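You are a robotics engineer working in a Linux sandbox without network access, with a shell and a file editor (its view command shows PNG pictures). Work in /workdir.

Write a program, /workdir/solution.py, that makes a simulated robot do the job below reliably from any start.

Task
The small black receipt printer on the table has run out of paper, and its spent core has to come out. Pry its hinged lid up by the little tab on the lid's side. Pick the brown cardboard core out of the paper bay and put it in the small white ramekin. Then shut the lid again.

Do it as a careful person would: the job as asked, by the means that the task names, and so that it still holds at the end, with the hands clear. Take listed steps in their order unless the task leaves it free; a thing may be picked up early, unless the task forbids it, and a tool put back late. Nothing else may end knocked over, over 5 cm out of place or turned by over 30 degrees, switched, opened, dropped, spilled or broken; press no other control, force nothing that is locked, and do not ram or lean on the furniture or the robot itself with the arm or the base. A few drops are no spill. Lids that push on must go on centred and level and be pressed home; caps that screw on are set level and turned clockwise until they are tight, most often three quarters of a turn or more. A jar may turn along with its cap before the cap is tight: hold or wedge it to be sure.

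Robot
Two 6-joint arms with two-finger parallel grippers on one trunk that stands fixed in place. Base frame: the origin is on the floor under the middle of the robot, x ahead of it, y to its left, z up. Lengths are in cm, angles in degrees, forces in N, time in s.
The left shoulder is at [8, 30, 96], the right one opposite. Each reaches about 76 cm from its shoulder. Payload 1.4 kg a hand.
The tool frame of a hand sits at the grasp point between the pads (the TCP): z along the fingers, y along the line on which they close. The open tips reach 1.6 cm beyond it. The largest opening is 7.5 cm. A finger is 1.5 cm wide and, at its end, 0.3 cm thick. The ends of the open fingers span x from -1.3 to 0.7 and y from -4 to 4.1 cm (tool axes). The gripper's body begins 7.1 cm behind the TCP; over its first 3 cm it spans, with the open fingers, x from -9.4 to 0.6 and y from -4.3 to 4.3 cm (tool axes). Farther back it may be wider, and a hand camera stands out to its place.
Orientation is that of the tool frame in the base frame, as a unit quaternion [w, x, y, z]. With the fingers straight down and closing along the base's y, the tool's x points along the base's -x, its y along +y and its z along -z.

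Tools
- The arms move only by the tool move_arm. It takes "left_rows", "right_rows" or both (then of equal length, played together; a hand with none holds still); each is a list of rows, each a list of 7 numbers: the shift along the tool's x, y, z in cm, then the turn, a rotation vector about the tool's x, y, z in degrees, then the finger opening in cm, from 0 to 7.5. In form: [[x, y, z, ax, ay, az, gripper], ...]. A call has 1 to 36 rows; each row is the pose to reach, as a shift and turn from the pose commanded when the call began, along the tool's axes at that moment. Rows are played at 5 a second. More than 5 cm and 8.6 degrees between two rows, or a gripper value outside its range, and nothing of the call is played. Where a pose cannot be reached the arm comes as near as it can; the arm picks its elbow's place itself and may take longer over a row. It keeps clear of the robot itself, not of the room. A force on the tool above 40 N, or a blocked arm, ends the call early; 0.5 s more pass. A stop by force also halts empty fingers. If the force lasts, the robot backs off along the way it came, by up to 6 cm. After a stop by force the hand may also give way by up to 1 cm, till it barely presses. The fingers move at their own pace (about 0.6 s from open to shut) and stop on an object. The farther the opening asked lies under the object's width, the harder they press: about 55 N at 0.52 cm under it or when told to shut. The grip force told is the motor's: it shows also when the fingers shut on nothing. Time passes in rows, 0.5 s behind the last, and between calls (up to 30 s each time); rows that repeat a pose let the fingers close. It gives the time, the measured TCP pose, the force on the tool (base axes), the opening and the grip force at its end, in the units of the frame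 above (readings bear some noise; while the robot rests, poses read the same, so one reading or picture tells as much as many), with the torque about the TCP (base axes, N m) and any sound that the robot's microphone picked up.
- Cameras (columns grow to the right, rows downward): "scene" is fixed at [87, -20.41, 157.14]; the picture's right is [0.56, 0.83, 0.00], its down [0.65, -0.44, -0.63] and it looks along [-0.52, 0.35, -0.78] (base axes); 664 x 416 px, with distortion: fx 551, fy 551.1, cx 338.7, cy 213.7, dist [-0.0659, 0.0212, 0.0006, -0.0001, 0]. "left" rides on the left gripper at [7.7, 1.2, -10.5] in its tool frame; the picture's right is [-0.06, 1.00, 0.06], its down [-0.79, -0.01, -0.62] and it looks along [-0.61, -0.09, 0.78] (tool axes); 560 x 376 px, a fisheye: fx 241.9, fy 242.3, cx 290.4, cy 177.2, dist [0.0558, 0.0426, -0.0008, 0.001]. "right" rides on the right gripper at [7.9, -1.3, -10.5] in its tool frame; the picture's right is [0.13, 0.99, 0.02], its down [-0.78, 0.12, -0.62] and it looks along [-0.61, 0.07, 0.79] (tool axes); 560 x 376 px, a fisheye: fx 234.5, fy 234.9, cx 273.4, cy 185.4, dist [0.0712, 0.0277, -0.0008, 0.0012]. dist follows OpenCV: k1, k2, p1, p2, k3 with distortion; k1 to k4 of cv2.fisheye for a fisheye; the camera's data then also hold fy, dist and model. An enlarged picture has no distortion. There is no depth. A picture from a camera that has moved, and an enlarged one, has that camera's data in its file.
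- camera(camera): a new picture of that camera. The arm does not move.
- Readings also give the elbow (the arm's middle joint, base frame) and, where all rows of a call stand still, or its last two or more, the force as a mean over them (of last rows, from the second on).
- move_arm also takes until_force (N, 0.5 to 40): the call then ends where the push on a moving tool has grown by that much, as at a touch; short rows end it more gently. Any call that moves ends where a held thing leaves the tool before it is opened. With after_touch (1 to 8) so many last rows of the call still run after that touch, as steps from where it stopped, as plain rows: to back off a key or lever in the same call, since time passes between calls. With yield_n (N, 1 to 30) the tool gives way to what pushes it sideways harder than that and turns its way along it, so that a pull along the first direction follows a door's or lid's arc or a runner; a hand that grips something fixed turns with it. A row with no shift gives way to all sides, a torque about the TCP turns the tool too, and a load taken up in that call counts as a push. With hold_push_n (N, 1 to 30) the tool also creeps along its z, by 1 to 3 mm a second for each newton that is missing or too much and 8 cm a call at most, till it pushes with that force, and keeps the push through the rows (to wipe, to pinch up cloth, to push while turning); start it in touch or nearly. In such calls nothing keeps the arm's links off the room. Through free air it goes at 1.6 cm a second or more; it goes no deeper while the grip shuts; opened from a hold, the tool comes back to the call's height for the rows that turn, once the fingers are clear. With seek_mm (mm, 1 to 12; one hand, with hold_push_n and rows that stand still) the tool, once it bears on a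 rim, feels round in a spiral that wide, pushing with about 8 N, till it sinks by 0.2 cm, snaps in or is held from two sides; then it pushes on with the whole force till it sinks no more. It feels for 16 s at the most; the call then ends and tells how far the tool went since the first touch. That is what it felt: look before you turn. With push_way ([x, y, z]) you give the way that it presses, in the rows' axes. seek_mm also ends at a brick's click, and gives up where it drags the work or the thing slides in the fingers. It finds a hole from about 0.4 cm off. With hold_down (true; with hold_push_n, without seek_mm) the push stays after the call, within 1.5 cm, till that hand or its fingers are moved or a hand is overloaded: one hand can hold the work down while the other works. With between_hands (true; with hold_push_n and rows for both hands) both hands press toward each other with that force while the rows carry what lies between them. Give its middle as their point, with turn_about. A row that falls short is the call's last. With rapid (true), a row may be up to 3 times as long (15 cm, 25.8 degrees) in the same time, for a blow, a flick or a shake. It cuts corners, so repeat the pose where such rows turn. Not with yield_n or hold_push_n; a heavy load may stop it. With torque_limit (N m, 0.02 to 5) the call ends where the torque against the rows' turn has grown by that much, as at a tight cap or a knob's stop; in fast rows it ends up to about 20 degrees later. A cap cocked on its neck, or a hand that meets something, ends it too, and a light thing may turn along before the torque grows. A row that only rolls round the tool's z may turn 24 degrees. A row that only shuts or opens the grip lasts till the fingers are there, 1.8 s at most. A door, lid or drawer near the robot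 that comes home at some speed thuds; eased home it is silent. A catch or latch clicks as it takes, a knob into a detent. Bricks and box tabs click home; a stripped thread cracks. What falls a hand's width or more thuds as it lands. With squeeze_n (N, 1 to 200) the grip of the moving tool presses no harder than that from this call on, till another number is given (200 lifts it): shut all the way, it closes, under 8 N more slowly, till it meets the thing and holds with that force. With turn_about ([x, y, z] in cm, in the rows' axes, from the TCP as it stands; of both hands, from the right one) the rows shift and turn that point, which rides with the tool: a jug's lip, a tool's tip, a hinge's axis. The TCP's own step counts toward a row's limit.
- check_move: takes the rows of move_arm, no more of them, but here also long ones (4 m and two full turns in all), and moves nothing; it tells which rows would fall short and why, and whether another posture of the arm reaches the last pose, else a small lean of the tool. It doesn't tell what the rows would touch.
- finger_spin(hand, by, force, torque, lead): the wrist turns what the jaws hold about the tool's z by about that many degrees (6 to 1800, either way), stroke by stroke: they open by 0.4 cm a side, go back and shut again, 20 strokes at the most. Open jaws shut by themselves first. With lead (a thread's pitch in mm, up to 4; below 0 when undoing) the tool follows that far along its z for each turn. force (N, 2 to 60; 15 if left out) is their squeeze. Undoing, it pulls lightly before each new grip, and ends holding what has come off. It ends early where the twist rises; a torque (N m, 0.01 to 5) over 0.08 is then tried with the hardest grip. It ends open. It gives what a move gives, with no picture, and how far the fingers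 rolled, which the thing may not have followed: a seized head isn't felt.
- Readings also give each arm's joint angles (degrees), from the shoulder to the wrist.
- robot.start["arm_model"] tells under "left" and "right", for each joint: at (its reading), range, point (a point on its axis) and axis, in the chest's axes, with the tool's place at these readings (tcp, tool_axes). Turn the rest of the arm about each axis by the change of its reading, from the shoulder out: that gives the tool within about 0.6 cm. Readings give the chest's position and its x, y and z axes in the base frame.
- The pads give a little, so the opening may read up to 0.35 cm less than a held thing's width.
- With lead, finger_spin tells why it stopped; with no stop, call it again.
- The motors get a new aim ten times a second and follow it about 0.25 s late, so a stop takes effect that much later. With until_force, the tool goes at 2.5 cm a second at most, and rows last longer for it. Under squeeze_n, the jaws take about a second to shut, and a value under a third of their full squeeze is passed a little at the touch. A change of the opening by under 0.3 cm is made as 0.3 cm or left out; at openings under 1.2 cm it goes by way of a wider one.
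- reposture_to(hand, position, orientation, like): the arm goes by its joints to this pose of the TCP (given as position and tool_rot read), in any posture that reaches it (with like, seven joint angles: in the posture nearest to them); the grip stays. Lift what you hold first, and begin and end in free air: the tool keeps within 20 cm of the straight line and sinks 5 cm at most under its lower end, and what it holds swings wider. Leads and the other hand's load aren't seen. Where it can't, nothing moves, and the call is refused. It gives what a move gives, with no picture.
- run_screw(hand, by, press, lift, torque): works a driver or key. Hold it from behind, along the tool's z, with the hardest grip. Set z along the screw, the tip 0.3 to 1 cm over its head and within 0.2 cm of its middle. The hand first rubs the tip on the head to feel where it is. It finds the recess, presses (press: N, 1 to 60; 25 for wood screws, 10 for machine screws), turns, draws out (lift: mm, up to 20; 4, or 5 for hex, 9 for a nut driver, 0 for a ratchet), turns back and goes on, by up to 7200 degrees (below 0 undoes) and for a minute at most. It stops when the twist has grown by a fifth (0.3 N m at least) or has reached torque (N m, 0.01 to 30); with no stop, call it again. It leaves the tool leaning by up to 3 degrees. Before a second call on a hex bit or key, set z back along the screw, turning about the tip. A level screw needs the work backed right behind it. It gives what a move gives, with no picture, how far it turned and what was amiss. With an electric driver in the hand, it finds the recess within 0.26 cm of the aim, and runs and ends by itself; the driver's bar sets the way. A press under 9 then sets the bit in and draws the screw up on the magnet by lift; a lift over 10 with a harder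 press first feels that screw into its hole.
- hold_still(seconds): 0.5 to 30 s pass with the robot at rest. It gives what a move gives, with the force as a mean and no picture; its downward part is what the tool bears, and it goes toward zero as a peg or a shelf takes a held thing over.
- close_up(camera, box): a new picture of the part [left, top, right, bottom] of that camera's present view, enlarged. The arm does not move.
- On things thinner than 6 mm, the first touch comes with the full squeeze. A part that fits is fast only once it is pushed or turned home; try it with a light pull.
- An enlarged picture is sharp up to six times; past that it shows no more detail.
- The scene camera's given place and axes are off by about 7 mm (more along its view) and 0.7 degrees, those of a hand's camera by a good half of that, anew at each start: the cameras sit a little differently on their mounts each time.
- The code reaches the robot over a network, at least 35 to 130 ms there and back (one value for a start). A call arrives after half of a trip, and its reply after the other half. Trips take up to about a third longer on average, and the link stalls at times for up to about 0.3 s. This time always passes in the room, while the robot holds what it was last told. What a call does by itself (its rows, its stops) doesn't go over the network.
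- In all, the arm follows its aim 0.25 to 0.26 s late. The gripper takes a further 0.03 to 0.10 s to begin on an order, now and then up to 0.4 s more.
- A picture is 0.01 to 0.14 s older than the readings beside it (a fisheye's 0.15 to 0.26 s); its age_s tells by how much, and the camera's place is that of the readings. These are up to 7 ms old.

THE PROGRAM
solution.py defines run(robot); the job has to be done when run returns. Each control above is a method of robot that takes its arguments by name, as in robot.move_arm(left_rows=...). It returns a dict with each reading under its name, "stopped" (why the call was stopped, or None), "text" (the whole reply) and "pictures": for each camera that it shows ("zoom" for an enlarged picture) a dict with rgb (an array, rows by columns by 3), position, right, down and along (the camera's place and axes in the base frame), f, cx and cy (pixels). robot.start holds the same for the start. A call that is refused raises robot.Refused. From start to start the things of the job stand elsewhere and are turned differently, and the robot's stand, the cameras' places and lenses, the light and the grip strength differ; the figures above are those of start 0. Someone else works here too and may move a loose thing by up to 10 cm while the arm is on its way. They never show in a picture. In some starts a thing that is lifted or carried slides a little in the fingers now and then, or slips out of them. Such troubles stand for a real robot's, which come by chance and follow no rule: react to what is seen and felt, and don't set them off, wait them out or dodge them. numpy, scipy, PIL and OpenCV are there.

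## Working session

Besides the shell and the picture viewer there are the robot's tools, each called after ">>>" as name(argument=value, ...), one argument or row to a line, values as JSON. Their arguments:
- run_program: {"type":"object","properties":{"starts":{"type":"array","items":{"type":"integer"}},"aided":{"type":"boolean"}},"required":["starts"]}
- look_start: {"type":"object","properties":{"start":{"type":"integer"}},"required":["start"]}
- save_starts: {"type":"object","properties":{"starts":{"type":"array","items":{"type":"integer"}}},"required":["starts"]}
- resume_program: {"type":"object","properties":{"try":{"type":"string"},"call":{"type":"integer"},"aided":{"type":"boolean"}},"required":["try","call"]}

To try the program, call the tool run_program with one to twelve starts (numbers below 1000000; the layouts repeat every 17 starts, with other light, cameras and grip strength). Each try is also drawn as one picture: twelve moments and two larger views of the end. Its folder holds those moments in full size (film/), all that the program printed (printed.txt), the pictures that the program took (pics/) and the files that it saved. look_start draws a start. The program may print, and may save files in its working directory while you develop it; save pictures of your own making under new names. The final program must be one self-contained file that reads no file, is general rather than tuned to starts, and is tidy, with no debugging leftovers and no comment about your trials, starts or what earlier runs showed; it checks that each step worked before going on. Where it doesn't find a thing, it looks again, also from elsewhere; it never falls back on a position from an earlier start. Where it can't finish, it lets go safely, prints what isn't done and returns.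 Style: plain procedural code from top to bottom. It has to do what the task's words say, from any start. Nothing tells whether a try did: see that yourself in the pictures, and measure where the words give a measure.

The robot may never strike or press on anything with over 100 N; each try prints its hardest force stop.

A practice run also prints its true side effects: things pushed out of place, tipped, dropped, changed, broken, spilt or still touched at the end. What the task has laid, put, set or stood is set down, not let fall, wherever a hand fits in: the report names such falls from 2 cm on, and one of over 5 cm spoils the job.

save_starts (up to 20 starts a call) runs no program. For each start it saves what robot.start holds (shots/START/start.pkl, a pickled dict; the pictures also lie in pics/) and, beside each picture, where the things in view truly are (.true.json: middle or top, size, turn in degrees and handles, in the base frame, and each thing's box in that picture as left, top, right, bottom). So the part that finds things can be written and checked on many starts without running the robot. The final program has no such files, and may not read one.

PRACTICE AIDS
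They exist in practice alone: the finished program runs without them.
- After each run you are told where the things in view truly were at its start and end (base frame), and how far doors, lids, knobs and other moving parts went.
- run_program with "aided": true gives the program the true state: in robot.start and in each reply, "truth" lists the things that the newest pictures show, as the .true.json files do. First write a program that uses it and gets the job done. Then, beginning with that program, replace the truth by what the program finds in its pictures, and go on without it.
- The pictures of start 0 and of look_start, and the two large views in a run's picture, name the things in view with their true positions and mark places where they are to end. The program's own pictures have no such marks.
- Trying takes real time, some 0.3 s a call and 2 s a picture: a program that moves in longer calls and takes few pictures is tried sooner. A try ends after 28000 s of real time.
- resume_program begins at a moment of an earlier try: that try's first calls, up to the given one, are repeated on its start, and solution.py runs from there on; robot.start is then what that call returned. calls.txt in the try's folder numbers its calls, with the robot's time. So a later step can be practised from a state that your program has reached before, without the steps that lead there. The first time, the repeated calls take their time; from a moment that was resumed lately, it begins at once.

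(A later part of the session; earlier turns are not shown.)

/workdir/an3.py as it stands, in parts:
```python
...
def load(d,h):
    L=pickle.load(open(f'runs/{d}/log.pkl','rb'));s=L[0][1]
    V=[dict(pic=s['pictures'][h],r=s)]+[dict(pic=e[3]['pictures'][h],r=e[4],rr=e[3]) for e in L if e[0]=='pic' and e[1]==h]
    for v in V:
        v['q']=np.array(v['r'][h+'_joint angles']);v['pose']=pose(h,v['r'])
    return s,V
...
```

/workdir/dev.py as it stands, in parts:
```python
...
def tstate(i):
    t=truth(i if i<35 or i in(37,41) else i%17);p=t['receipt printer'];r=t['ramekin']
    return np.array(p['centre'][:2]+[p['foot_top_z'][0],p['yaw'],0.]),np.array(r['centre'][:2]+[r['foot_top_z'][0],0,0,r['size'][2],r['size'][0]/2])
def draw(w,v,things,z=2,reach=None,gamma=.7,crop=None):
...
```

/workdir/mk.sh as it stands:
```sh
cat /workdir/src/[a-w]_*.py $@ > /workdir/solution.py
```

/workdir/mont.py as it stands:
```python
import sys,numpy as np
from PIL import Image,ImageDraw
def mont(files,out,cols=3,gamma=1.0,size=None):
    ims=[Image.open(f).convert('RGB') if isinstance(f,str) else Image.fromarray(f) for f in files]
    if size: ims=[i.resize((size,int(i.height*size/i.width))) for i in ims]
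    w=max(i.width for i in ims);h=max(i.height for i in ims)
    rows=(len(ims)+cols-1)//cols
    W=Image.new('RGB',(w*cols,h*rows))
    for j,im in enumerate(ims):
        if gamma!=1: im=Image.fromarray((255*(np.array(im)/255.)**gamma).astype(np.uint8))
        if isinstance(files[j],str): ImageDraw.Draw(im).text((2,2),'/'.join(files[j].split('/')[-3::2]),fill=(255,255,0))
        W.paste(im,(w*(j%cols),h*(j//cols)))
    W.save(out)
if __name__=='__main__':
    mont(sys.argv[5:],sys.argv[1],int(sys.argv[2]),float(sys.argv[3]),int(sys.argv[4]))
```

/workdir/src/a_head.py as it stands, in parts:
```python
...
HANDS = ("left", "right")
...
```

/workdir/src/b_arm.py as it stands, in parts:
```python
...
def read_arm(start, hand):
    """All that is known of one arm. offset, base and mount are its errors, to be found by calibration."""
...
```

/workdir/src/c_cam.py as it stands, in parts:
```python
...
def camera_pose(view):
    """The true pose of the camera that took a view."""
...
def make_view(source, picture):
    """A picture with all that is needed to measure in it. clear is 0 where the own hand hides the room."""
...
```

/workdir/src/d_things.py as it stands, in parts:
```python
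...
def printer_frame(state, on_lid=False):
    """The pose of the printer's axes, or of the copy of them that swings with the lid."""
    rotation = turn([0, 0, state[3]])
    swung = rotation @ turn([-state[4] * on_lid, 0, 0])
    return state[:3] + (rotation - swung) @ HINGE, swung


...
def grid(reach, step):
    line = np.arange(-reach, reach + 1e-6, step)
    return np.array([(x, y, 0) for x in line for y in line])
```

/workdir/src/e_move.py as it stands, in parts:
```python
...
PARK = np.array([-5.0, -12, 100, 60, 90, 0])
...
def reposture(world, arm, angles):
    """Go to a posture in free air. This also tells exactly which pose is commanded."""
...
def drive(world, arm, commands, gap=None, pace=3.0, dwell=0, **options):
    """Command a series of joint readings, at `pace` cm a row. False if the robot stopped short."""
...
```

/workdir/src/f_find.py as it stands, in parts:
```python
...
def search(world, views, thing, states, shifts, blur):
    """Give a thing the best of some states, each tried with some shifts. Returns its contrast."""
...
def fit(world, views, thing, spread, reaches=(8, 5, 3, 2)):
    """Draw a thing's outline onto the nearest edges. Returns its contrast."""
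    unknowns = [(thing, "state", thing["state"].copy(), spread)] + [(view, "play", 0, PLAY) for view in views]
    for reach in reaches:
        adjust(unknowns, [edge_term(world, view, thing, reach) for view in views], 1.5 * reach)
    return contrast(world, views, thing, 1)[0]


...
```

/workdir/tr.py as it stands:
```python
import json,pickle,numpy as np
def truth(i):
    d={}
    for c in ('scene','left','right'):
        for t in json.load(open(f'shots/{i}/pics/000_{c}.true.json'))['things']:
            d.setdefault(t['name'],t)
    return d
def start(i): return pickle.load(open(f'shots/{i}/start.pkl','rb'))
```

>>> run_program(
  starts=[31,7,11,2],
  aided=true,
)

```text
start 31: the program ran to its end; ended at 122 s after 73 calls; force stops 0; side effects: none; picture: runs/009_start31/film.png
truly, at the start (base frame, cm): receipt printer lid middle [60.1, -5.7, 86.2], turned to -0.0 degrees (shut 0.0, open 95.0); spent roll core middle [60.0, -5.7, 80.2], turned -179.0 degrees; ramekin middle [51.4, 10.2, 77.3], turned 145.0 degrees; napkin middle [37.5, 27.4, 75.3], its own corners [[43.1, 37.4, 75.3], [32.3, 37.3, 75.3], [32.2, 17.6, 75.3], [43.0, 17.6, 75.3]], 100% lying open; receipt printer feed button middle [47.7, -6.0, 82.2], slid to -0.0 (shut 0.0, open 0.2); receipt printer middle [57.0, -5.8, 81.1], turned -89.0 degrees; receipt printer plug middle [68.4, -20.5, 77.4], turned 179.0 degrees; receipt printer cord middle [65.8, -14.6, 77.0]; fork middle [70.3, -19.5, 75.5], turned 1.0 degrees; napkin middle [71.5, -19.1, 75.3], its own corners [[65.9, -29.1, 75.3], [76.7, -29.0, 75.3], [76.8, -9.3, 75.3], [66.0, -9.3, 75.2]], 100% lying open
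truly, at the end (base frame, cm): receipt printer lid middle [67.5, -5.5, 91.4], turned to 95.0 degrees (shut 0.0, open 95.0); spent roll core middle [60.0, -5.8, 80.2], turned -179.0 degrees; ramekin middle [51.4, 10.2, 77.3], turned 145.0 degrees; napkin middle [37.5, 27.4, 75.3], its own corners [[43.1, 37.4, 75.3], [32.3, 37.3, 75.3], [32.2, 17.6, 75.3], [43.0, 17.6, 75.3]], 100% lying open; receipt printer feed button middle [47.7, -6.0, 82.2], slid to -0.0 (shut 0.0, open 0.2); receipt printer middle [57.0, -5.8, 81.1], turned -89.0 degrees
truly, parts that move: receipt printer lid turns from 0 (shut) to 95 (open) degrees: -0 at the start, -0 to 95 on the way, 95 at the end; receipt printer feed button slides from 0 (shut) to 2 (open) mm: -0 at the start, -0 to -0 on the way, -0 at the end
[ 57.04  -5.87  75.17 -88.89   0.28] 0.3927315283997604 [51.45 10.17 75.17  0.    0.    4.13  4.19] ([57.0, -5.8, 81.1], -89.0, 0, -0.0, [60.0, -5.7, 80.2], 0)
pry [ 17.59  51.34 108.96 -64.72  63.81  87.53] [1.55 1.75] 44.99999999999999
tip [-6.3  -0.21 10.2 ]
hold [24.69 49.52 57.35 63.27 91.62 99.23] [1.43 1.56] [ 0.17  0.05 -0.98]
hold [-1.96 -5.87 11.78]
hold [-1.65 -6.05 11.51] [4.0, 1.4, 16.4] ([57.0, -5.8, 81.1], -89.0, 0, -0.0, [60.0, -5.7, 80.1], 0)
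2.0 [-6.23 -0.36 11.07] None ([57.0, -5.8, 81.1], -89.0, 0, 0.0) []
3.5 [-6.22 -0.35 11.11] None ([57.0, -5.8, 81.1], -89.0, 0, 0.1) []
5.0 [-6.23 -0.32 11.15] None ([57.0, -5.8, 81.1], -89.0, 0, 0.1) []
6.5 [-6.19 -0.37 11.2 ] None ([57.0, -5.8, 81.1], -89.0, 0, 0.1) []
8.0 [-6.16 -0.34 11.3 ] None ([57.0, -5.8, 81.2], -89.0, 0, 0.2) []
9.5 [-6.14  1.4  17.58] None ([57.0, -5.8, 81.1], -89.0, 0, 42.7) []
popped 0.3456478410960704 0.36231623846602834 [ 57.05  -5.73  75.17 -89.12  46.78] ([57.0, -5.8, 81.1], -89.0, 0, 47.6, [60.0, -5.8, 80.2], 0)
arc [2.04 2.16 2.33 2.33 2.05 1.81 1.96 2.33 2.33] [ 14.92  53.67  80.73 -44.4   66.04  90.  ] [50, 50, 50, 50, 50, 50, 50, 50, 50]
arc end [-0.17 -0.04 -0.4 ] ([57.0, -5.8, 81.1], -89.0, 0, 95.0, [60.0, -5.8, 80.2], 0)
([57.0, -5.8, 81.1], -89.0, 0, 95.0, [60.0, -5.8, 80.2], 0)

start 7: the program ran to its end; ended at 121 s after 81 calls; force stops 0; side effects: none; picture: runs/009_start7/film.png
truly, at the start (base frame, cm): receipt printer lid middle [58.8, -8.5, 85.4], turned to -0.0 degrees (shut 0.0, open 95.0); ramekin middle [64.4, 10.1, 76.3], turned 62.0 degrees; receipt printer plug middle [55.2, -25.1, 76.6], turned 138.0 degrees; fork middle [57.4, -25.6, 74.7], turned -40.0 degrees; napkin middle [58.5, -26.1, 74.4], its own corners [[47.6, -29.8, 74.4], [55.8, -37.0, 74.4], [69.0, -22.3, 74.4], [60.8, -15.1, 74.4]], 100% lying open; receipt printer cord middle [57.2, -18.9, 76.1]; napkin middle [63.7, 31.3, 74.4], its own corners [[74.6, 35.0, 74.4], [66.4, 42.1, 74.4], [53.3, 27.4, 74.4], [61.4, 20.3, 74.4]], 100% lying open; receipt printer middle [56.4, -6.5, 80.3], turned -130.0 degrees; receipt printer feed button middle [49.3, -0.6, 81.3], slid to -0.0 (shut 0.0, open 0.2); table lantern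 middle [79.1, -19.1, 81.1], turned 140.0 degrees; leather chair middle [32.4, -40.5, 50.1], turned -40.0 degrees
truly, at the end (base frame, cm): receipt printer lid middle [64.1, -13.0, 90.7], turned to 91.2 degrees (shut 0.0, open 95.0); spent roll core middle [58.7, -8.5, 79.3], turned 140.0 degrees; ramekin middle [64.4, 10.1, 76.3], turned 62.0 degrees; receipt printer plug middle [55.2, -25.1, 76.6], turned 137.0 degrees; fork middle [57.4, -25.6, 74.7], turned -40.0 degrees; receipt printer cord middle [57.2, -19.0, 76.1]; napkin middle [58.5, -26.1, 74.4], its own corners [[47.6, -29.8, 74.4], [55.8, -37.0, 74.4], [69.0, -22.3, 74.4], [60.8, -15.1, 74.4]], 100% lying open; napkin middle [63.7, 31.3, 74.4], its own corners [[74.6, 35.0, 74.4], [66.4, 42.1, 74.4], [53.3, 27.4, 74.4], [61.4, 20.3, 74.4]], 100% lying open; receipt printer feed button middle [49.3, -0.6, 81.3], slid to -0.0 (shut 0.0, open 0.2); receipt printer middle [56.4, -6.6, 80.3], turned -130.0 degrees
truly, parts that move: receipt printer lid turns from 0 (shut) to 95 (open) degrees: -0 at the start, -0 to 91.2 on the way, 91.2 at the end; receipt printer feed button slides from 0 (shut) to 2 (open) mm: -0 at the start, -0 to -0 on the way, -0 at the end
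[  56.31   -6.57   74.23 -130.3     0.12] 0.3794286816920627 [64.08 10.04 74.23 -0.   -0.    3.93  3.76] ([56.4, -6.5, 80.3], -130.0, 0, -0.0, None, None)
pry [ 13.18  75.65  63.12 -48.77  27.88  89.99] [1.8  1.74] 55.0
tip [-6.38 -0.18 10.34]
hold [ 30.15  52.53  54.78  56.13 101.37  93.52] [1.93 2.04] [ 0.34 -0.03 -0.94]
hold [-2.08 -5.85 12.19]
hold [-1.68 -5.82 11.9 ] [4.8, 2.6, 15.9] ([56.4, -6.5, 80.3], -130.0, 0, -0.0, None, None)
2.0 [-6.26 -0.12 11.04] None ([56.4, -6.5, 80.3], -130.0, 0, 0.0) []
3.5 [-6.25 -0.12 11.14] None ([56.4, -6.5, 80.3], -130.0, 0, 0.0) []
5.0 [-6.25 -0.12 11.14] None ([56.4, -6.5, 80.3], -130.0, 0, 0.0) []
6.5 [-6.27 -0.09 11.26] None ([56.4, -6.5, 80.3], -130.0, 0, 0.1) []
8.0 [-6.28 -0.07 11.38] None ([56.4, -6.5, 80.3], -130.0, 0, 0.1) []
9.5 [-6.27 -0.08 11.4 ] None ([56.4, -6.5, 80.3], -130.0, 0, 0.1) []
11.0 [-6.29 -0.05 11.42] None ([56.4, -6.5, 80.3], -130.0, 0, 0.1) []
12.5 [-6.28 -0.05 11.55] None ([56.4, -6.5, 80.3], -130.0, 0, 0.1) []
14.0 [-6.3  -0.04 11.55] None ([56.4, -6.5, 80.3], -130.0, 0, 0.1) []
15.5 [-6.29 -0.03 11.71] None ([56.4, -6.5, 80.3], -130.0, 0, 0.2) []
17.0 [-6.29 -0.03 11.73] None ([56.4, -6.5, 80.3], -130.0, 0, 0.2) []
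18.5 [-6.9   1.38 25.08] None ([56.4, -6.5, 80.3], -130.0, 0, 43.7) []
popped 0.351505794252958 0.3648255796792333 [  56.41   -6.46   74.23 -130.57   43.1 ] ([56.4, -6.5, 80.3], -130.0, 0, 43.7, [58.7, -8.5, 79.3], 0)
arc [1.8  2.22 2.24 1.7  2.02 2.22 2.32 2.33 1.51] [ 20.03  74.19  42.17 -26.36  54.73  90.  ] [55, 55, 55, 55, 60, 65, 70, 75, 75]
arc end [0.16 0.32 0.13] ([56.4, -6.6, 80.3], -130.0, 0, 91.2, [58.7, -8.5, 79.3], 0)
([56.4, -6.6, 80.3], -130.0, 0, 91.2, [58.7, -8.5, 79.3], 0)

start 11: the program ran to its end; ended at 141 s after 91 calls; force stops 1, the hardest at 40 N; side effects: none; picture: runs/009_start11/film.png
truly, at the start (base frame, cm): receipt printer lid middle [64.1, 1.3, 86.5], turned to -0.0 degrees (shut 0.0, open 95.0); ramekin middle [48.2, 8.0, 77.5], turned -53.0 degrees; napkin middle [25.5, 11.9, 75.6], its own corners [[23.3, 23.2, 75.6], [15.1, 16.2, 75.6], [27.7, 1.0, 75.6], [36.0, 8.1, 75.6]], 100% lying open; receipt printer feed button middle [54.9, -7.0, 82.5], slid to -0.0 (shut 0.0, open 0.2); napkin middle [66.7, 43.8, 75.6], its own corners [[64.5, 55.1, 75.6], [56.3, 48.1, 75.6], [68.9, 32.9, 75.6], [77.2, 40.0, 75.6]], 100% lying open; receipt printer middle [61.8, -0.8, 81.4], turned -49.0 degrees; fork middle [67.7, 45.2, 75.8], turned -136.0 degrees; table lantern middle [77.5, 19.9, 82.2], turned -138.0 degrees
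truly, at the end (base frame, cm): receipt printer lid middle [63.9, 1.4, 86.5], turned to -0.0 degrees (shut 0.0, open 95.0); ramekin middle [48.6, 8.5, 77.5], turned -29.0 degrees; napkin middle [25.5, 11.9, 75.6], its own corners [[23.3, 23.2, 75.6], [15.1, 16.2, 75.6], [27.7, 1.0, 75.6], [36.0, 8.1, 75.6]], 100% lying open; receipt printer feed button middle [54.8, -7.0, 82.5], slid to -0.0 (shut 0.0, open 0.2); receipt printer middle [61.6, -0.7, 81.4], turned -47.0 degrees
truly, parts that move: receipt printer lid turns from 0 (shut) to 95 (open) degrees: -0 at the start, -0 to 0.1 on the way, -0 at the end; receipt printer feed button slides from 0 (shut) to 2 (open) mm: -0 at the start, -0 to -0 on the way, -0 at the end
[ 61.67  -0.92  75.46 -48.69   0.65] 0.3861890744420735 [48.05  7.91 75.45  0.   -0.    3.94  3.92] (None, None, None, -0.0, None, None)
pry [ 33.93  50.24 112.47 -66.17 130.06  94.22] [1.24 1.42] 54.999999999999986
tip [-6.46 -0.07 10.07]
hold [23.11 48.54 60.29 51.22 88.48 85.81] [2.44 1.81] [ 0.3   0.16 -0.94]
hold [-1.9  -6.02 11.99]
hold [-1.89 -6.4  11.49] [-4.7, -2.3, 13.3] ([61.8, -0.8, 81.4], -49.0, 0, -0.0, None, None)
2.0 [-6.43  0.03 10.84] None ([61.8, -0.8, 81.4], -49.0, 0, 0.0) []
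3.5 [-6.41  0.02 10.9 ] None ([61.8, -0.8, 81.4], -49.0, 0, 0.0) []
5.0 [-6.46  0.12 10.87] None ([61.8, -0.8, 81.4], -49.0, 0, 0.1) []
6.5 [-6.4   0.13 10.98] None ([61.8, -0.8, 81.4], -49.0, 0, 0.1) []
8.0 [-6.41  0.16 11.03] None ([61.8, -0.8, 81.4], -49.0, 0, 0.1) []
9.5 [-6.41  0.16 11.02] None ([61.8, -0.8, 81.5], -49.0, 0, 0.1) []
11.0 [-6.42  0.16 10.98] None ([61.8, -0.8, 81.5], -49.0, 0, 0.1) []
12.5 [-6.42  0.16 10.98] None ([61.8, -0.8, 81.5], -49.0, 0, 0.1) []
14.0 [-6.42  0.16 10.98] None ([61.8, -0.8, 81.5], -49.0, 0, 0.1) []
15.5 [-6.42  0.16 10.98] None ([61.8, -0.8, 81.5], -49.0, 0, 0.1) []
17.0 [-6.42  0.16 10.98] None ([61.8, -0.8, 81.5], -49.0, 0, 0.1) []
18.5 [-6.42  0.16 10.98] None ([61.8, -0.8, 81.5], -49.0, 0, 0.1) []
20.0 [-6.42  0.16 10.98] None ([61.8, -0.8, 81.5], -49.0, 0, 0.1) []
21.5 [-6.42  0.16 10.98] None ([61.8, -0.8, 81.5], -49.0, 0, 0.1) []
23.0 [-6.42  0.16 10.98] None ([61.8, -0.8, 81.5], -49.0, 0, 0.1) []
24.5 [-6.42  0.16 10.98] None ([61.8, -0.8, 81.5], -49.0, 0, 0.1) []
26.0 [-6.42  0.16 10.98] None ([61.8, -0.8, 81.5], -49.0, 0, 0.1) []
27.5 [-6.42  0.16 10.98] None ([61.8, -0.8, 81.5], -49.0, 0, 0.1) []
popped 0.25999115300118225 0.31992219964091523 [ 61.43  -0.78  75.46 -47.77  -0.39] ([61.5, -0.7, 81.4], -47.0, 0, -0.0, None, None)
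arc [1.85 2.05 1.6  1.87 2.04 2.24 1.76 1.63 2.44] [ 11.61  38.97  97.57 -36.46  83.03  88.76] [45, 40, 35, 30, 30, 30, 30, 30, 30]
arc end [-0.03 -0.41  0.11] ([61.6, -0.7, 81.4], -47.0, 0, -0.0, None, None)
([61.6, -0.7, 81.4], -47.0, 0, -0.0, None, None)

start 2: the program ran to its end; ended at 136 s after 84 calls; force stops 0; side effects: none; picture: runs/009_start2/film.png
truly, at the start (base frame, cm): receipt printer lid middle [61.2, -15.8, 86.2], turned to -0.0 degrees (shut 0.0, open 95.0); spent roll core middle [61.0, -15.8, 79.9], turned 177.0 degrees; ramekin middle [53.6, 7.2, 77.1], turned 140.0 degrees; napkin middle [41.0, 18.9, 75.2], its own corners [[47.3, 28.4, 75.2], [36.5, 29.2, 75.2], [35.0, 9.5, 75.2], [45.8, 8.8, 75.2]], 100% lying open; receipt printer feed button middle [48.8, -15.2, 82.1], slid to -0.0 (shut 0.0, open 0.2); receipt printer middle [58.0, -15.7, 81.1], turned -93.0 degrees; receipt printer cord middle [66.1, -25.0, 76.9]; receipt printer plug middle [68.3, -31.1, 77.4], turned 175.0 degrees; fork middle [70.3, -30.2, 75.4], turned -3.0 degrees; napkin middle [71.5, -29.9, 75.2], its own corners [[65.2, -39.5, 75.2], [76.0, -40.2, 75.2], [77.5, -20.6, 75.2], [66.7, -19.8, 75.2]], 100% lying open
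truly, at the end (base frame, cm): receipt printer lid middle [67.4, -16.2, 91.5], turned to 84.8 degrees (shut 0.0, open 95.0); spent roll core middle [61.0, -15.9, 79.9], turned 177.0 degrees; ramekin middle [53.6, 7.2, 77.1], turned 140.0 degrees; napkin middle [41.0, 18.9, 75.2], its own corners [[47.3, 28.4, 75.2], [36.5, 29.2, 75.2], [35.0, 9.5, 75.2], [45.8, 8.8, 75.2]], 100% lying open; receipt printer feed button middle [48.8, -15.2, 82.1], slid to -0.0 (shut 0.0, open 0.2); receipt printer middle [58.0, -15.7, 81.1], turned -93.0 degrees; receipt printer cord middle [66.1, -25.1, 76.9]; receipt printer plug middle [68.3, -31.1, 77.4], turned 175.0 degrees
truly, parts that move: receipt printer lid turns from 0 (shut) to 95 (open) degrees: -0 at the start, -0 to 86.1 on the way, 84.8 at the end; receipt printer feed button slides from 0 (shut) to 2 (open) mm: -0 at the start, -0 to -0 on the way, -0 at the end
[ 58.07 -15.72  74.82 -92.57   0.6 ] 0.3329215348005295 [53.49  7.09 74.82  0.01  0.    3.99  4.24] ([58.0, -15.7, 81.1], -93.0, 0, -0.0, None, None)
pry [ 28.13  60.94  95.22 -66.16  70.56  90.  ] [1.31 1.82] 45.000016225784265
tip [-6.41 -0.13 10.35]
hold [16.02 43.03 68.26 60.08 95.08 90.3 ] [1.74 2.31] [ 0.17 -0.04 -0.98]
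hold [-2.04 -5.97 11.98]
hold [-1.79 -6.17 11.68] [3.7, 1.1, 16.8] ([58.0, -15.7, 81.0], -93.0, 0, -0.0, None, None)
2.0 [-6.18 -0.12 11.28] None ([58.0, -15.7, 81.0], -93.0, 0, 0.0) []
3.5 [-6.26 -0.03 11.45] None ([58.0, -15.7, 81.0], -93.0, 0, 0.0) []
5.0 [-6.27 -0.07 11.44] None ([58.0, -15.7, 81.1], -93.0, 0, 0.0) []
6.5 [-6.27 -0.03 11.55] None ([58.0, -15.7, 81.1], -93.0, 0, 0.1) []
8.0 [-6.26 -0.02 11.67] None ([58.0, -15.7, 81.1], -93.0, 0, 0.1) []
9.5 [-6.23 -0.06 11.68] None ([58.0, -15.7, 81.1], -93.0, 0, 0.1) []
11.0 [-6.22 -0.02 11.94] None ([58.0, -15.7, 81.1], -93.0, 0, 0.1) []
12.5 [-6.21 -0.03 11.95] None ([58.0, -15.7, 81.1], -93.0, 0, 0.1) []
14.0 [-6.28  0.02 12.06] None ([58.0, -15.7, 81.1], -93.0, 0, 0.1) []
15.5 [-6.28  0.02 12.1 ] None ([58.0, -15.7, 81.1], -93.0, 0, 0.2) []
17.0 [-6.27  0.1  12.26] None ([58.0, -15.7, 81.1], -93.0, 0, 0.2) []
18.5 [-5.67  0.16 30.71] None ([58.0, -15.7, 81.1], -93.0, 0, 50.2) []
popped 0.2519185985222857 0.255697609618428 [ 57.77 -15.3   74.82 -89.19  43.65] ([58.0, -15.7, 81.1], -93.0, 0, 50.2, None, None)
arc [2.31 2.33 2.33 2.33 2.33 1.75 1.55 1.82 2.33] [ 24.23  60.72  67.53 -38.25  71.65  90.  ] [50, 50, 50, 50, 50, 50, 50, 50, 50]
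arc end [-0.95 -4.4   2.83] ([58.1, -15.7, 81.1], -93.0, 0, 86.1, [61.1, -15.9, 79.9], 0)
([58.0, -15.7, 81.1], -93.0, 0, 84.8, [61.0, -15.9, 79.9], 0)
```

```bash
cd /workdir; sed -n 48,80p runs/009_start11/calls.txt | cut -c1-250; sed -n 50,70p runs/009_start2/calls.txt | cut -c1-250; python3 mont.py v/m.png 4 0.7 500 $(for s in 31 7 2; do ls runs/009_start$s/pics/*.png | tail -n 8; done)
```

```text
48 71.9 s close_up
49 73.1 s move_arm
50 74.0 s move_arm
51 75.1 s move_arm
52 76.1 s move_arm
53 77.0 s move_arm
54 78.0 s move_arm
55 78.8 s move_arm
56 79.5 s move_arm
57 80.3 s move_arm
58 81.0 s move_arm
59 81.8 s move_arm
60 82.5 s move_arm
61 83.3 s move_arm
62 84.1 s move_arm
63 84.8 s move_arm
64 85.6 s move_arm
65 86.3 s move_arm
66 87.1 s move_arm
67 87.2 s close_up
68 89.9 s move_arm
69 91.5 s move_arm
70 95.3 s move_arm
71 95.4 s camera
72 95.5 s camera
73 99.8 s move_arm
74 104.3 s move_arm
75 105.7 s move_arm
76 106.5 s move_arm
77 107.2 s move_arm
78 111.8 s move_arm
79 112.7 s move_arm
80 112.8 s close_up
50 75.1 s move_arm
51 76.0 s move_arm
52 77.0 s move_arm
53 78.0 s move_arm
54 79.0 s move_arm
55 79.7 s move_arm
56 80.5 s move_arm
57 81.3 s move_arm
58 81.3 s close_up
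59 82.1 s move_arm
60 83.5 s move_arm
61 88.6 s move_arm
62 89.8 s move_arm
63 89.8 s camera
64 89.9 s camera
65 94.0 s move_arm
66 95.4 s move_arm
67 96.3 s move_arm
68 97.3 s move_arm
69 98.3 s move_arm
70 102.8 s move_arm
```

View /workdir/v/m.png

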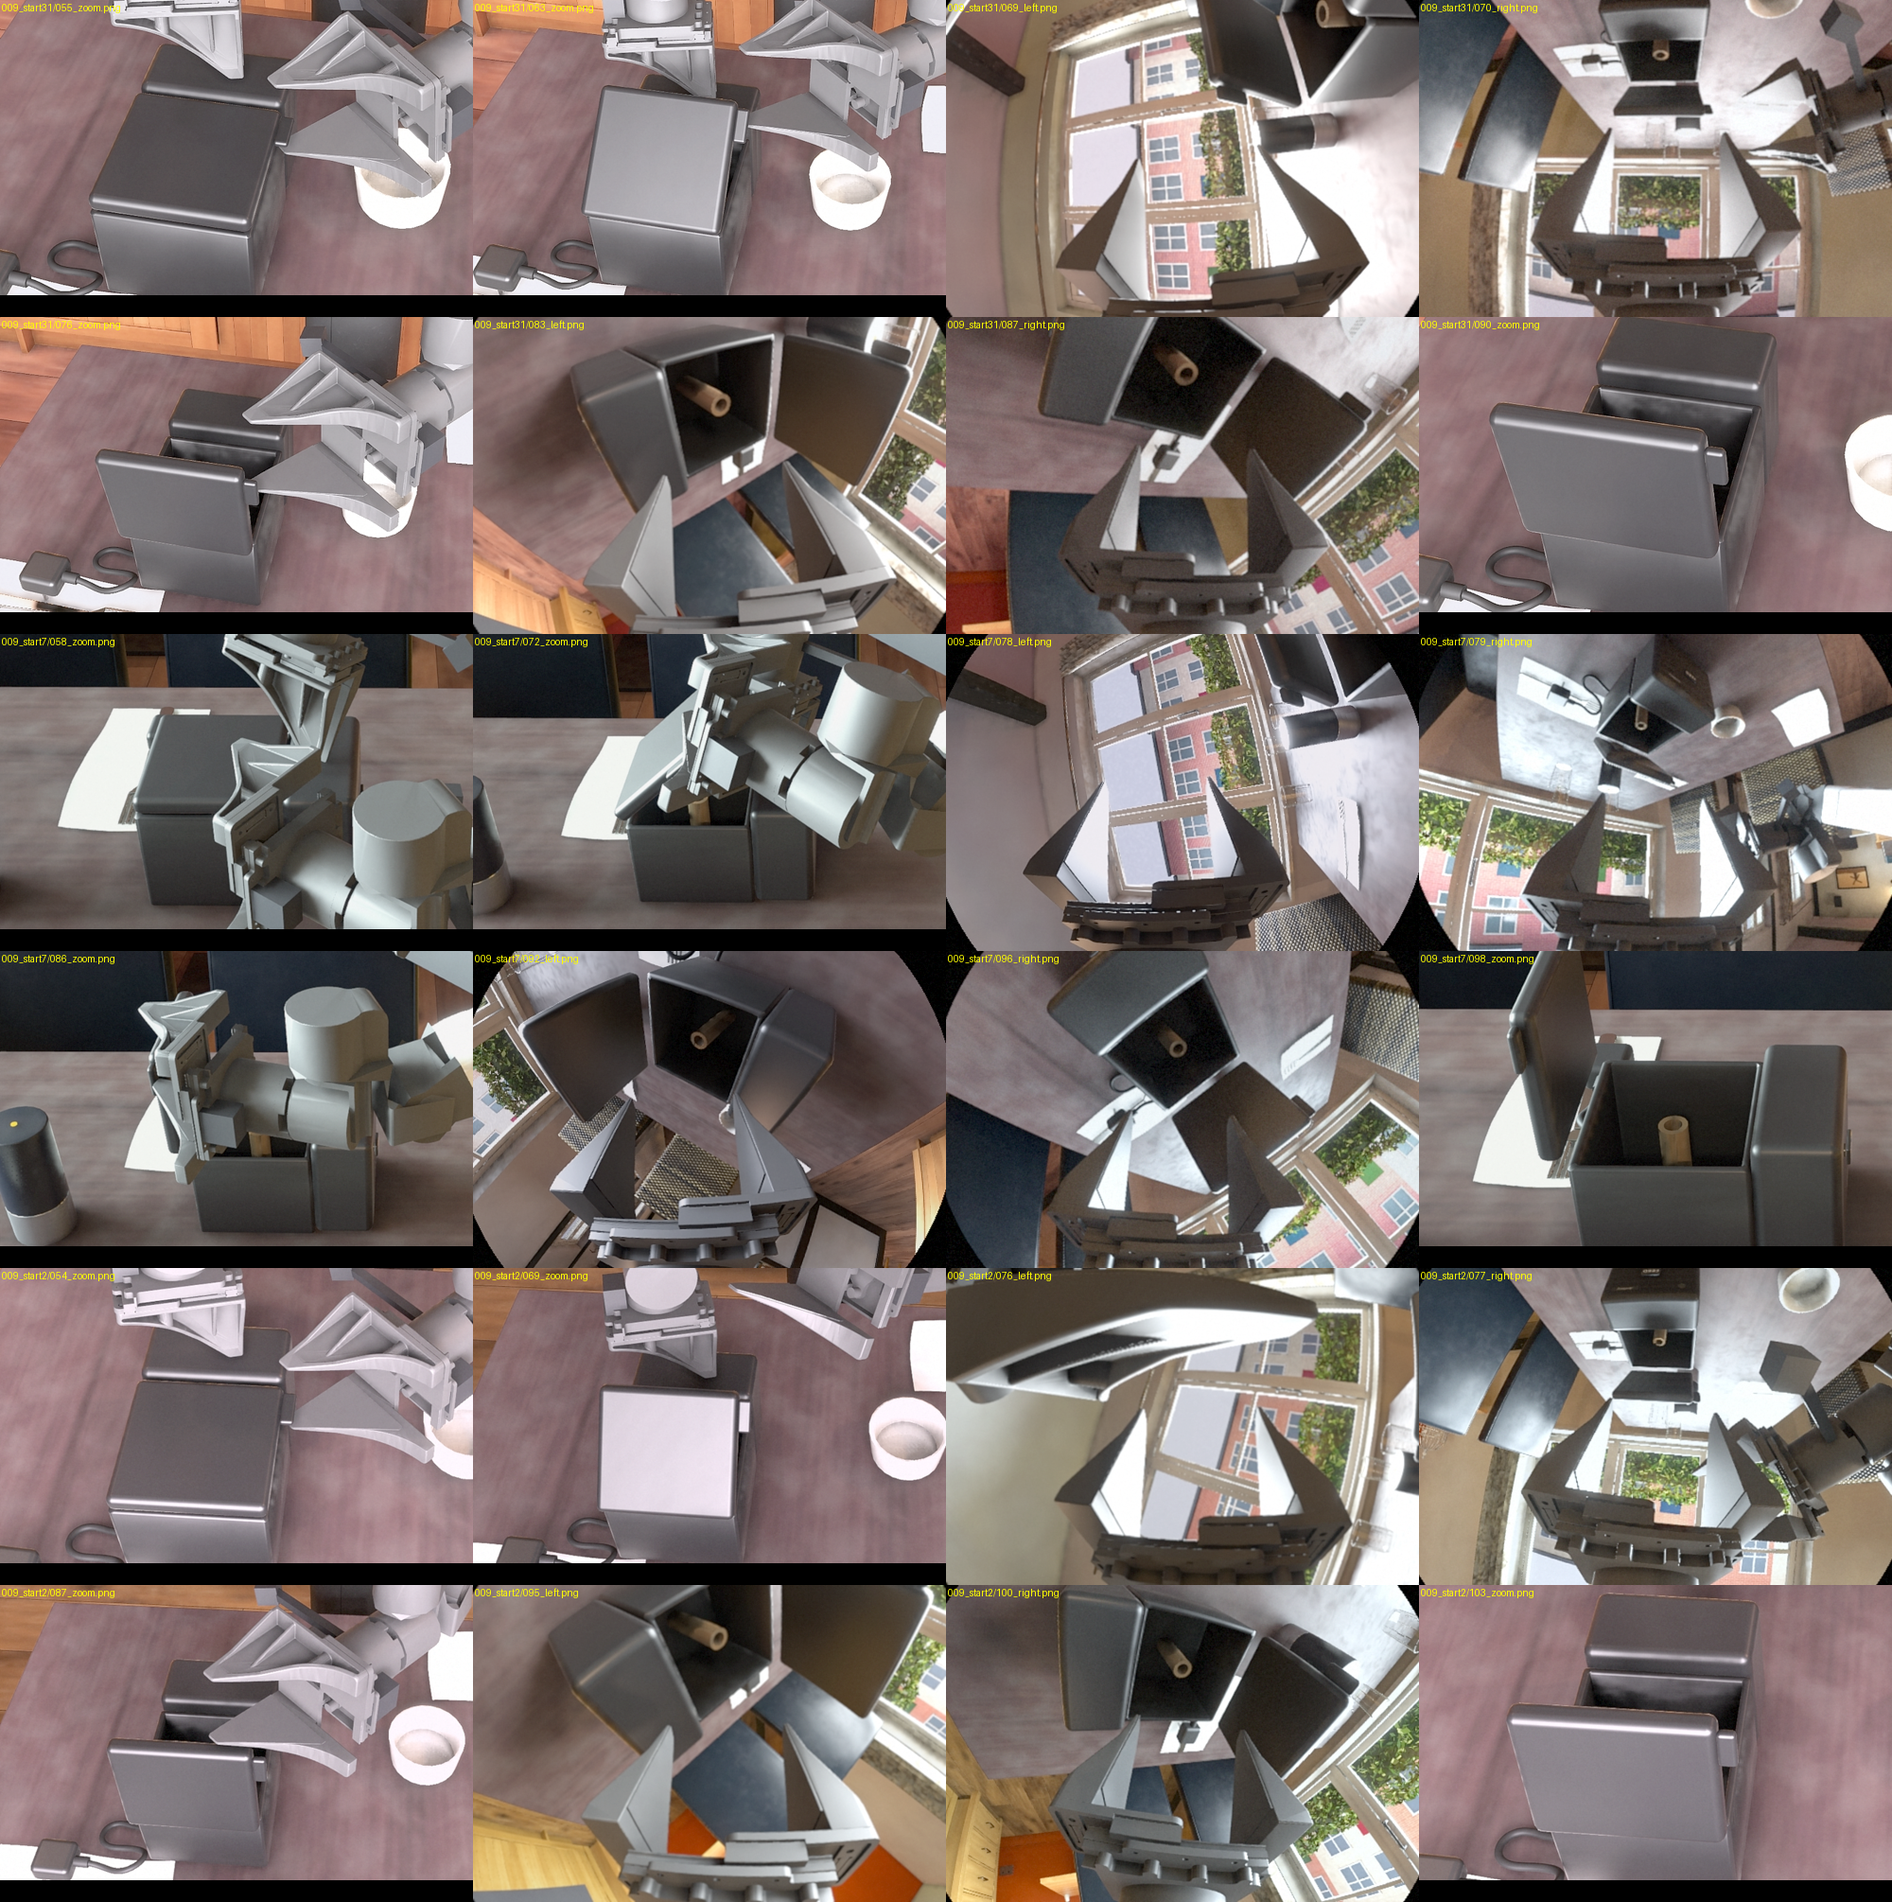

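```bash
cd /workdir && cat > src/x6.py <<'E'

np.set_printoptions(precision=2,suppress=True,linewidth=200)
def extra(r): return [l for l in r['text'].split('\n') if not l.startswith(('left','right','clock','chest'))]
def run(robot):
    w={'robot':robot}
    for h in HANDS: w[h]=read_arm(robot.start,h)
    for h in HANDS: reposture(w,w[h],PARK)
    a=w['left']
    for q0,j,ends in (([20,20,110,-60,130,90],3,(-74,-78,-81,-84,-87)),([20,20,110,-60,70,90],3,(-78,-81,-84,-87)),([20,20,60,60,90,90],3,(80,87)),([20,20,60,30,90,90],5,(110,117)),([20,40,50,0,90,0],2,(28,20)),([0,20,60,0,40,0],4,(15,6))):
        q=np.array(q0,float);reposture(w,a,q)
        for e in ends:
            q=q.copy();q[j]=e;drive(w,a,[q]);print(j,e,a['read']-q,w['reply']['stopped'],extra(w['reply']))
        drive(w,a,[np.array(q0,float)]);print('back',a['read']-q0)
E
sh mk.sh src/x6.py
```

```text
(no output)
```

>>> run_program(
  starts=[11],
  aided=true,
)

```text
start 11: the program crashed; ended at 2 s after 3 calls; force stops 0; side effects: none; picture: runs/010_start11/film.png
truly, at the start (base frame, cm): receipt printer lid middle [64.1, 1.3, 86.5], turned to -0.0 degrees (shut 0.0, open 95.0); ramekin middle [48.2, 8.0, 77.5], turned -53.0 degrees; napkin middle [25.5, 11.9, 75.6], its own corners [[23.3, 23.2, 75.6], [15.1, 16.2, 75.6], [27.7, 1.0, 75.6], [36.0, 8.1, 75.6]], 100% lying open; receipt printer feed button middle [54.9, -7.0, 82.5], slid to -0.0 (shut 0.0, open 0.2); napkin middle [66.7, 43.8, 75.6], its own corners [[64.5, 55.1, 75.6], [56.3, 48.1, 75.6], [68.9, 32.9, 75.6], [77.2, 40.0, 75.6]], 100% lying open; receipt printer middle [61.8, -0.8, 81.4], turned -49.0 degrees; fork middle [67.7, 45.2, 75.8], turned -136.0 degrees; table lantern middle [77.5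, 19.9, 82.2], turned -138.0 degrees
truly, at the end (base frame, cm): receipt printer lid middle [64.1, 1.3, 86.5], turned to -0.0 degrees (shut 0.0, open 95.0); ramekin middle [48.2, 8.0, 77.5], turned -53.0 degrees; napkin middle [25.5, 11.9, 75.6], its own corners [[23.3, 23.2, 75.6], [15.1, 16.2, 75.6], [27.7, 1.0, 75.6], [36.0, 8.1, 75.6]], 100% lying open; receipt printer feed button middle [54.9, -7.0, 82.5], slid to -0.0 (shut 0.0, open 0.2)
truly, parts that move: receipt printer lid turns from 0 (shut) to 95 (open) degrees: -0 at the start, -0 to -0 on the way, -0 at the end; receipt printer feed button slides from 0 (shut) to 2 (open) mm: -0 at the start, -0 to -0 on the way, -0 at the end
Traceback (most recent call last):
  File "solution.py", line 701, in run
    q=np.array(q0,float);reposture(w,a,q)
                         ~~~~~~~~~^^^^^^^
  File "solution.py", line 538, in reposture
    take_reply(world, world["robot"].reposture_to(
                      ~~~~~~~~~~~~~~~~~~~~~~~~~~~^
Refused: it found no way there; nothing moved
```

```bash
cd /workdir && sed -i 's/reposture(w,a,q)$/drive(w,a,[PARK]);reposture(w,a,PARK);drive(w,a,[q])/' src/x6.py && sh mk.sh src/x6.py
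```

```text
(no output)
```

>>> run_program(
  starts=[11],
  aided=true,
)

```text
start 11: the program ran to its end; ended at 78 s after 45 calls; force stops 0; side effects: none; picture: runs/011_start11/film.png
truly, at the start (base frame, cm): receipt printer lid middle [64.1, 1.3, 86.5], turned to -0.0 degrees (shut 0.0, open 95.0); ramekin middle [48.2, 8.0, 77.5], turned -53.0 degrees; napkin middle [25.5, 11.9, 75.6], its own corners [[23.3, 23.2, 75.6], [15.1, 16.2, 75.6], [27.7, 1.0, 75.6], [36.0, 8.1, 75.6]], 100% lying open; receipt printer feed button middle [54.9, -7.0, 82.5], slid to -0.0 (shut 0.0, open 0.2); napkin middle [66.7, 43.8, 75.6], its own corners [[64.5, 55.1, 75.6], [56.3, 48.1, 75.6], [68.9, 32.9, 75.6], [77.2, 40.0, 75.6]], 100% lying open; receipt printer middle [61.8, -0.8, 81.4], turned -49.0 degrees; fork middle [67.7, 45.2, 75.8], turned -136.0 degrees; table lantern middle [77.5, 19.9, 82.2], turned -138.0 degrees
truly, at the end (base frame, cm): receipt printer lid middle [64.1, 1.3, 86.5], turned to -0.0 degrees (shut 0.0, open 95.0); ramekin middle [48.2, 8.0, 77.5], turned -53.0 degrees; receipt printer feed button middle [54.9, -7.0, 82.5], slid to -0.0 (shut 0.0, open 0.2)
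truly, parts that move: receipt printer lid turns from 0 (shut) to 95 (open) degrees: -0 at the start, -0 to -0 on the way, -0 at the end; receipt printer feed button slides from 0 (shut) to 2 (open) mm: -0 at the start, -0 to -0 on the way, -0 at the end
3 -74 [-0.3 -0.6  0.1  0.8 -0.3  0.1] None []
3 -78 [-0.3 -0.5  0.1  0.5 -0.2  0.1] None []
3 -81 [-0.2 -0.4  0.2  0.8 -0.1  0.1] None []
3 -84 [-0.2 -0.3  0.1  1.6 -0.1  0. ] None []
3 -87 [ 0.  -0.4  0.2  4.5  0.1  0.1] None []
back [ 0.  -0.3  0.  -0.6 -0.2 -0.2]
3 -78 [-0.2 -0.2 -0.4  0.9  0.1  0.1] None []
3 -81 [-0.2 -0.2 -0.2  0.8  0.2  0.1] None []
3 -84 [ 0.  -0.2 -0.2  0.7  0.2  0. ] None []
3 -87 [-0.2 -0.2 -0.2  2.9  0.   0.1] None []
back [-0.2 -0.2 -0.1 -0.5 -0.3 -0.2]
3 80 [-0.1  0.2 -0.3 -0.1  0.  -0.1] None []
3 87 [ 0.   0.5 -0.8  0.1  0.2 -0.1] None []
back [-0.1  0.4 -0.7  0.6  0.   0.2]
5 110 [-0.3 -0.1 -0.2  0.3 -0.2 -0.3] None []
5 117 [-0.3 -0.1 -0.3  0.2 -0.1 -0.5] None []
back [-0.1 -0.1 -0.2  0.2  0.   0.4]
2 28 [ 0.1 -0.5  0.9 -0.7  0.2  0. ] None []
2 20 [ 0.2 -1.6  4.2 -2.6  0.2  0. ] None []
back [-0.1 -0.3  0.2 -0.5 -0.1 -0.1]
4 15 [-0.2 -0.5  0.4 -0.1  0.2  0. ] None []
4 6 [-0.2 -0.4 -0.5  2.2  0.3 -1.3] None []
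back [-0.2 -0.4  0.2  0.  -0.5  0.1]
```

```bash
cd /workdir && cat >> dev.py <<'E'
def loadlog(d):
    w,L=pickle.load(open(f'runs/{d}/log.pkl','rb'));O=[]
    for tag,vs,tru,st in L:
        V=[]
        for v in vs:
            a=w[v['hand']];a['gap']=v['gap'];u=make_view(a,v['picture']);u['read']=v['read'];u['pose']=camera_pose(u);V.append(u)
        O.append((tag,V,{t['name']:t for t in tru or []},st))
    return w,O
E
cat > t13.py <<'E'
from dev import *
ims=[]
for i,lid in ((31,95),(7,91.2),(2,84.8),(11,0)):
    w,O=loadlog(f'009_start{i}');print(i,w['left']['offset'],w['right']['offset'])
    if not lid: continue
    V=[o[1][0] for o in O if o[0]=='bay'];pr=w['printer'];pr['state']=O[0][3].copy();pr['state'][4]=lid
    tp,_=tstate(i);tp[4]=lid
    print(fit(w,V,pr,[1,1,1,3,5]),pr['state']-tp)
    c=O[-1][2]['spent roll core'];tc=np.r_[c['centre'][:2],c['foot_top_z'][0],0,0,c['size'][2],c['size'][0]/2]
    for tint in ((.33,.33,.33),(1,0,-.6),(1,0,-1)):
        core={'state':None,'tint':tint,'glare':0,'taper':1,'lip':0}
        o,a=printer_frame(pr['state'])
        s=search(w,V,core,[(*(o+a@[0,3,1]),0,0,7.7,1.1)],grid(5,.33),3)
        print(tint,s,fit(w,V,core,[1,1,.05,.1,.1,.5,.1]),core['state']-tc,tc)
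    ims+=[draw(w,v,[pr,core],2,2,crop=(640,480)) for v in V]
mont(ims,'v/m.png',3)
E
python3 t13.py
```

```text
31 [ 0.44 -0.31 -0.25 -1.06  1.48 -5.31] [ 0.73  0.19  0.11 -2.46  3.32  0.12]
0.4549850471504227 [ 0.1   0.09 -0.29  0.38 -1.49]
(0.33, 0.33, 0.33) 0.37912340179390835 0.48982768105864344 [ 0.11  0.11 -0.38 -0.04  0.02 -0.01  0.03] [60.   -5.8  76.3   0.    0.    7.8   1.15]
(1, 0, -0.6) 0.45822349038826476 0.46679014592771134 [ 0.12  0.11 -0.38 -0.04  0.01 -0.02  0.01] [60.   -5.8  76.3   0.    0.    7.8   1.15]
(1, 0, -1) 0.4730298058484581 0.3053907741880883 [ 0.12  0.03 -0.38 -0.    0.08 -0.05 -0.1 ] [60.   -5.8  76.3   0.    0.    7.8   1.15]
7 [ 0.02  0.18  0.18 -0.05  0.09 -2.43] [ 0.04  0.24 -0.03 -2.16  0.04  1.22]
0.4734547133315597 [ 0.05 -0.12 -0.44  0.22 -1.57]
(0.33, 0.33, 0.33) 0.3980119740678528 0.4715213549091166 [ 0.59 -0.13 -0.44 -0.05  0.02 -0.76  0.04] [58.7  -8.5  75.4   0.    0.    7.8   1.05]
(1, 0, -0.6) 0.5065248772170864 0.4651520536028574 [ 0.51 -0.16 -0.44  0.03  0.05 -0.67  0.02] [58.7  -8.5  75.4   0.    0.    7.8   1.05]
(1, 0, -1) 0.495864412987817 0.30483983095706896 [ 0.36 -0.05 -0.45  0.02 -0.   -0.59 -0.08] [58.7  -8.5  75.4   0.    0.    7.8   1.05]
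2 [ 0.27  0.14 -0.02  3.09  1.49  1.68] [ 0.19  0.13  0.17 -0.63  0.73  0.59]
0.3651781599663189 [ 0.15 -0.05 -0.57 -0.22  1.07]
(0.33, 0.33, 0.33) 0.42127269627182556 0.4545663719583542 [ 0.02 -0.01 -0.67  0.01  0.05  0.25 -0.01] [ 61.   -15.9   76.2    0.     0.     7.4    1.05]
(1, 0, -0.6) 0.5027662523041584 0.4614249833464975 [ 0.08 -0.06 -0.67  0.    0.06  0.17 -0.03] [ 61.   -15.9   76.2    0.     0.     7.4    1.05]
(1, 0, -1) 0.5293454012743539 0.3044705646415178 [ 0.04 -0.08 -0.67  0.05  0.02  0.3  -0.12] [ 61.   -15.9   76.2    0.     0.     7.4    1.05]
11 [-0.1   0.27  0.25 -5.97 -1.6  -0.29] [ 0.38 -0.07 -0.03  2.55  2.49  3.73]
```

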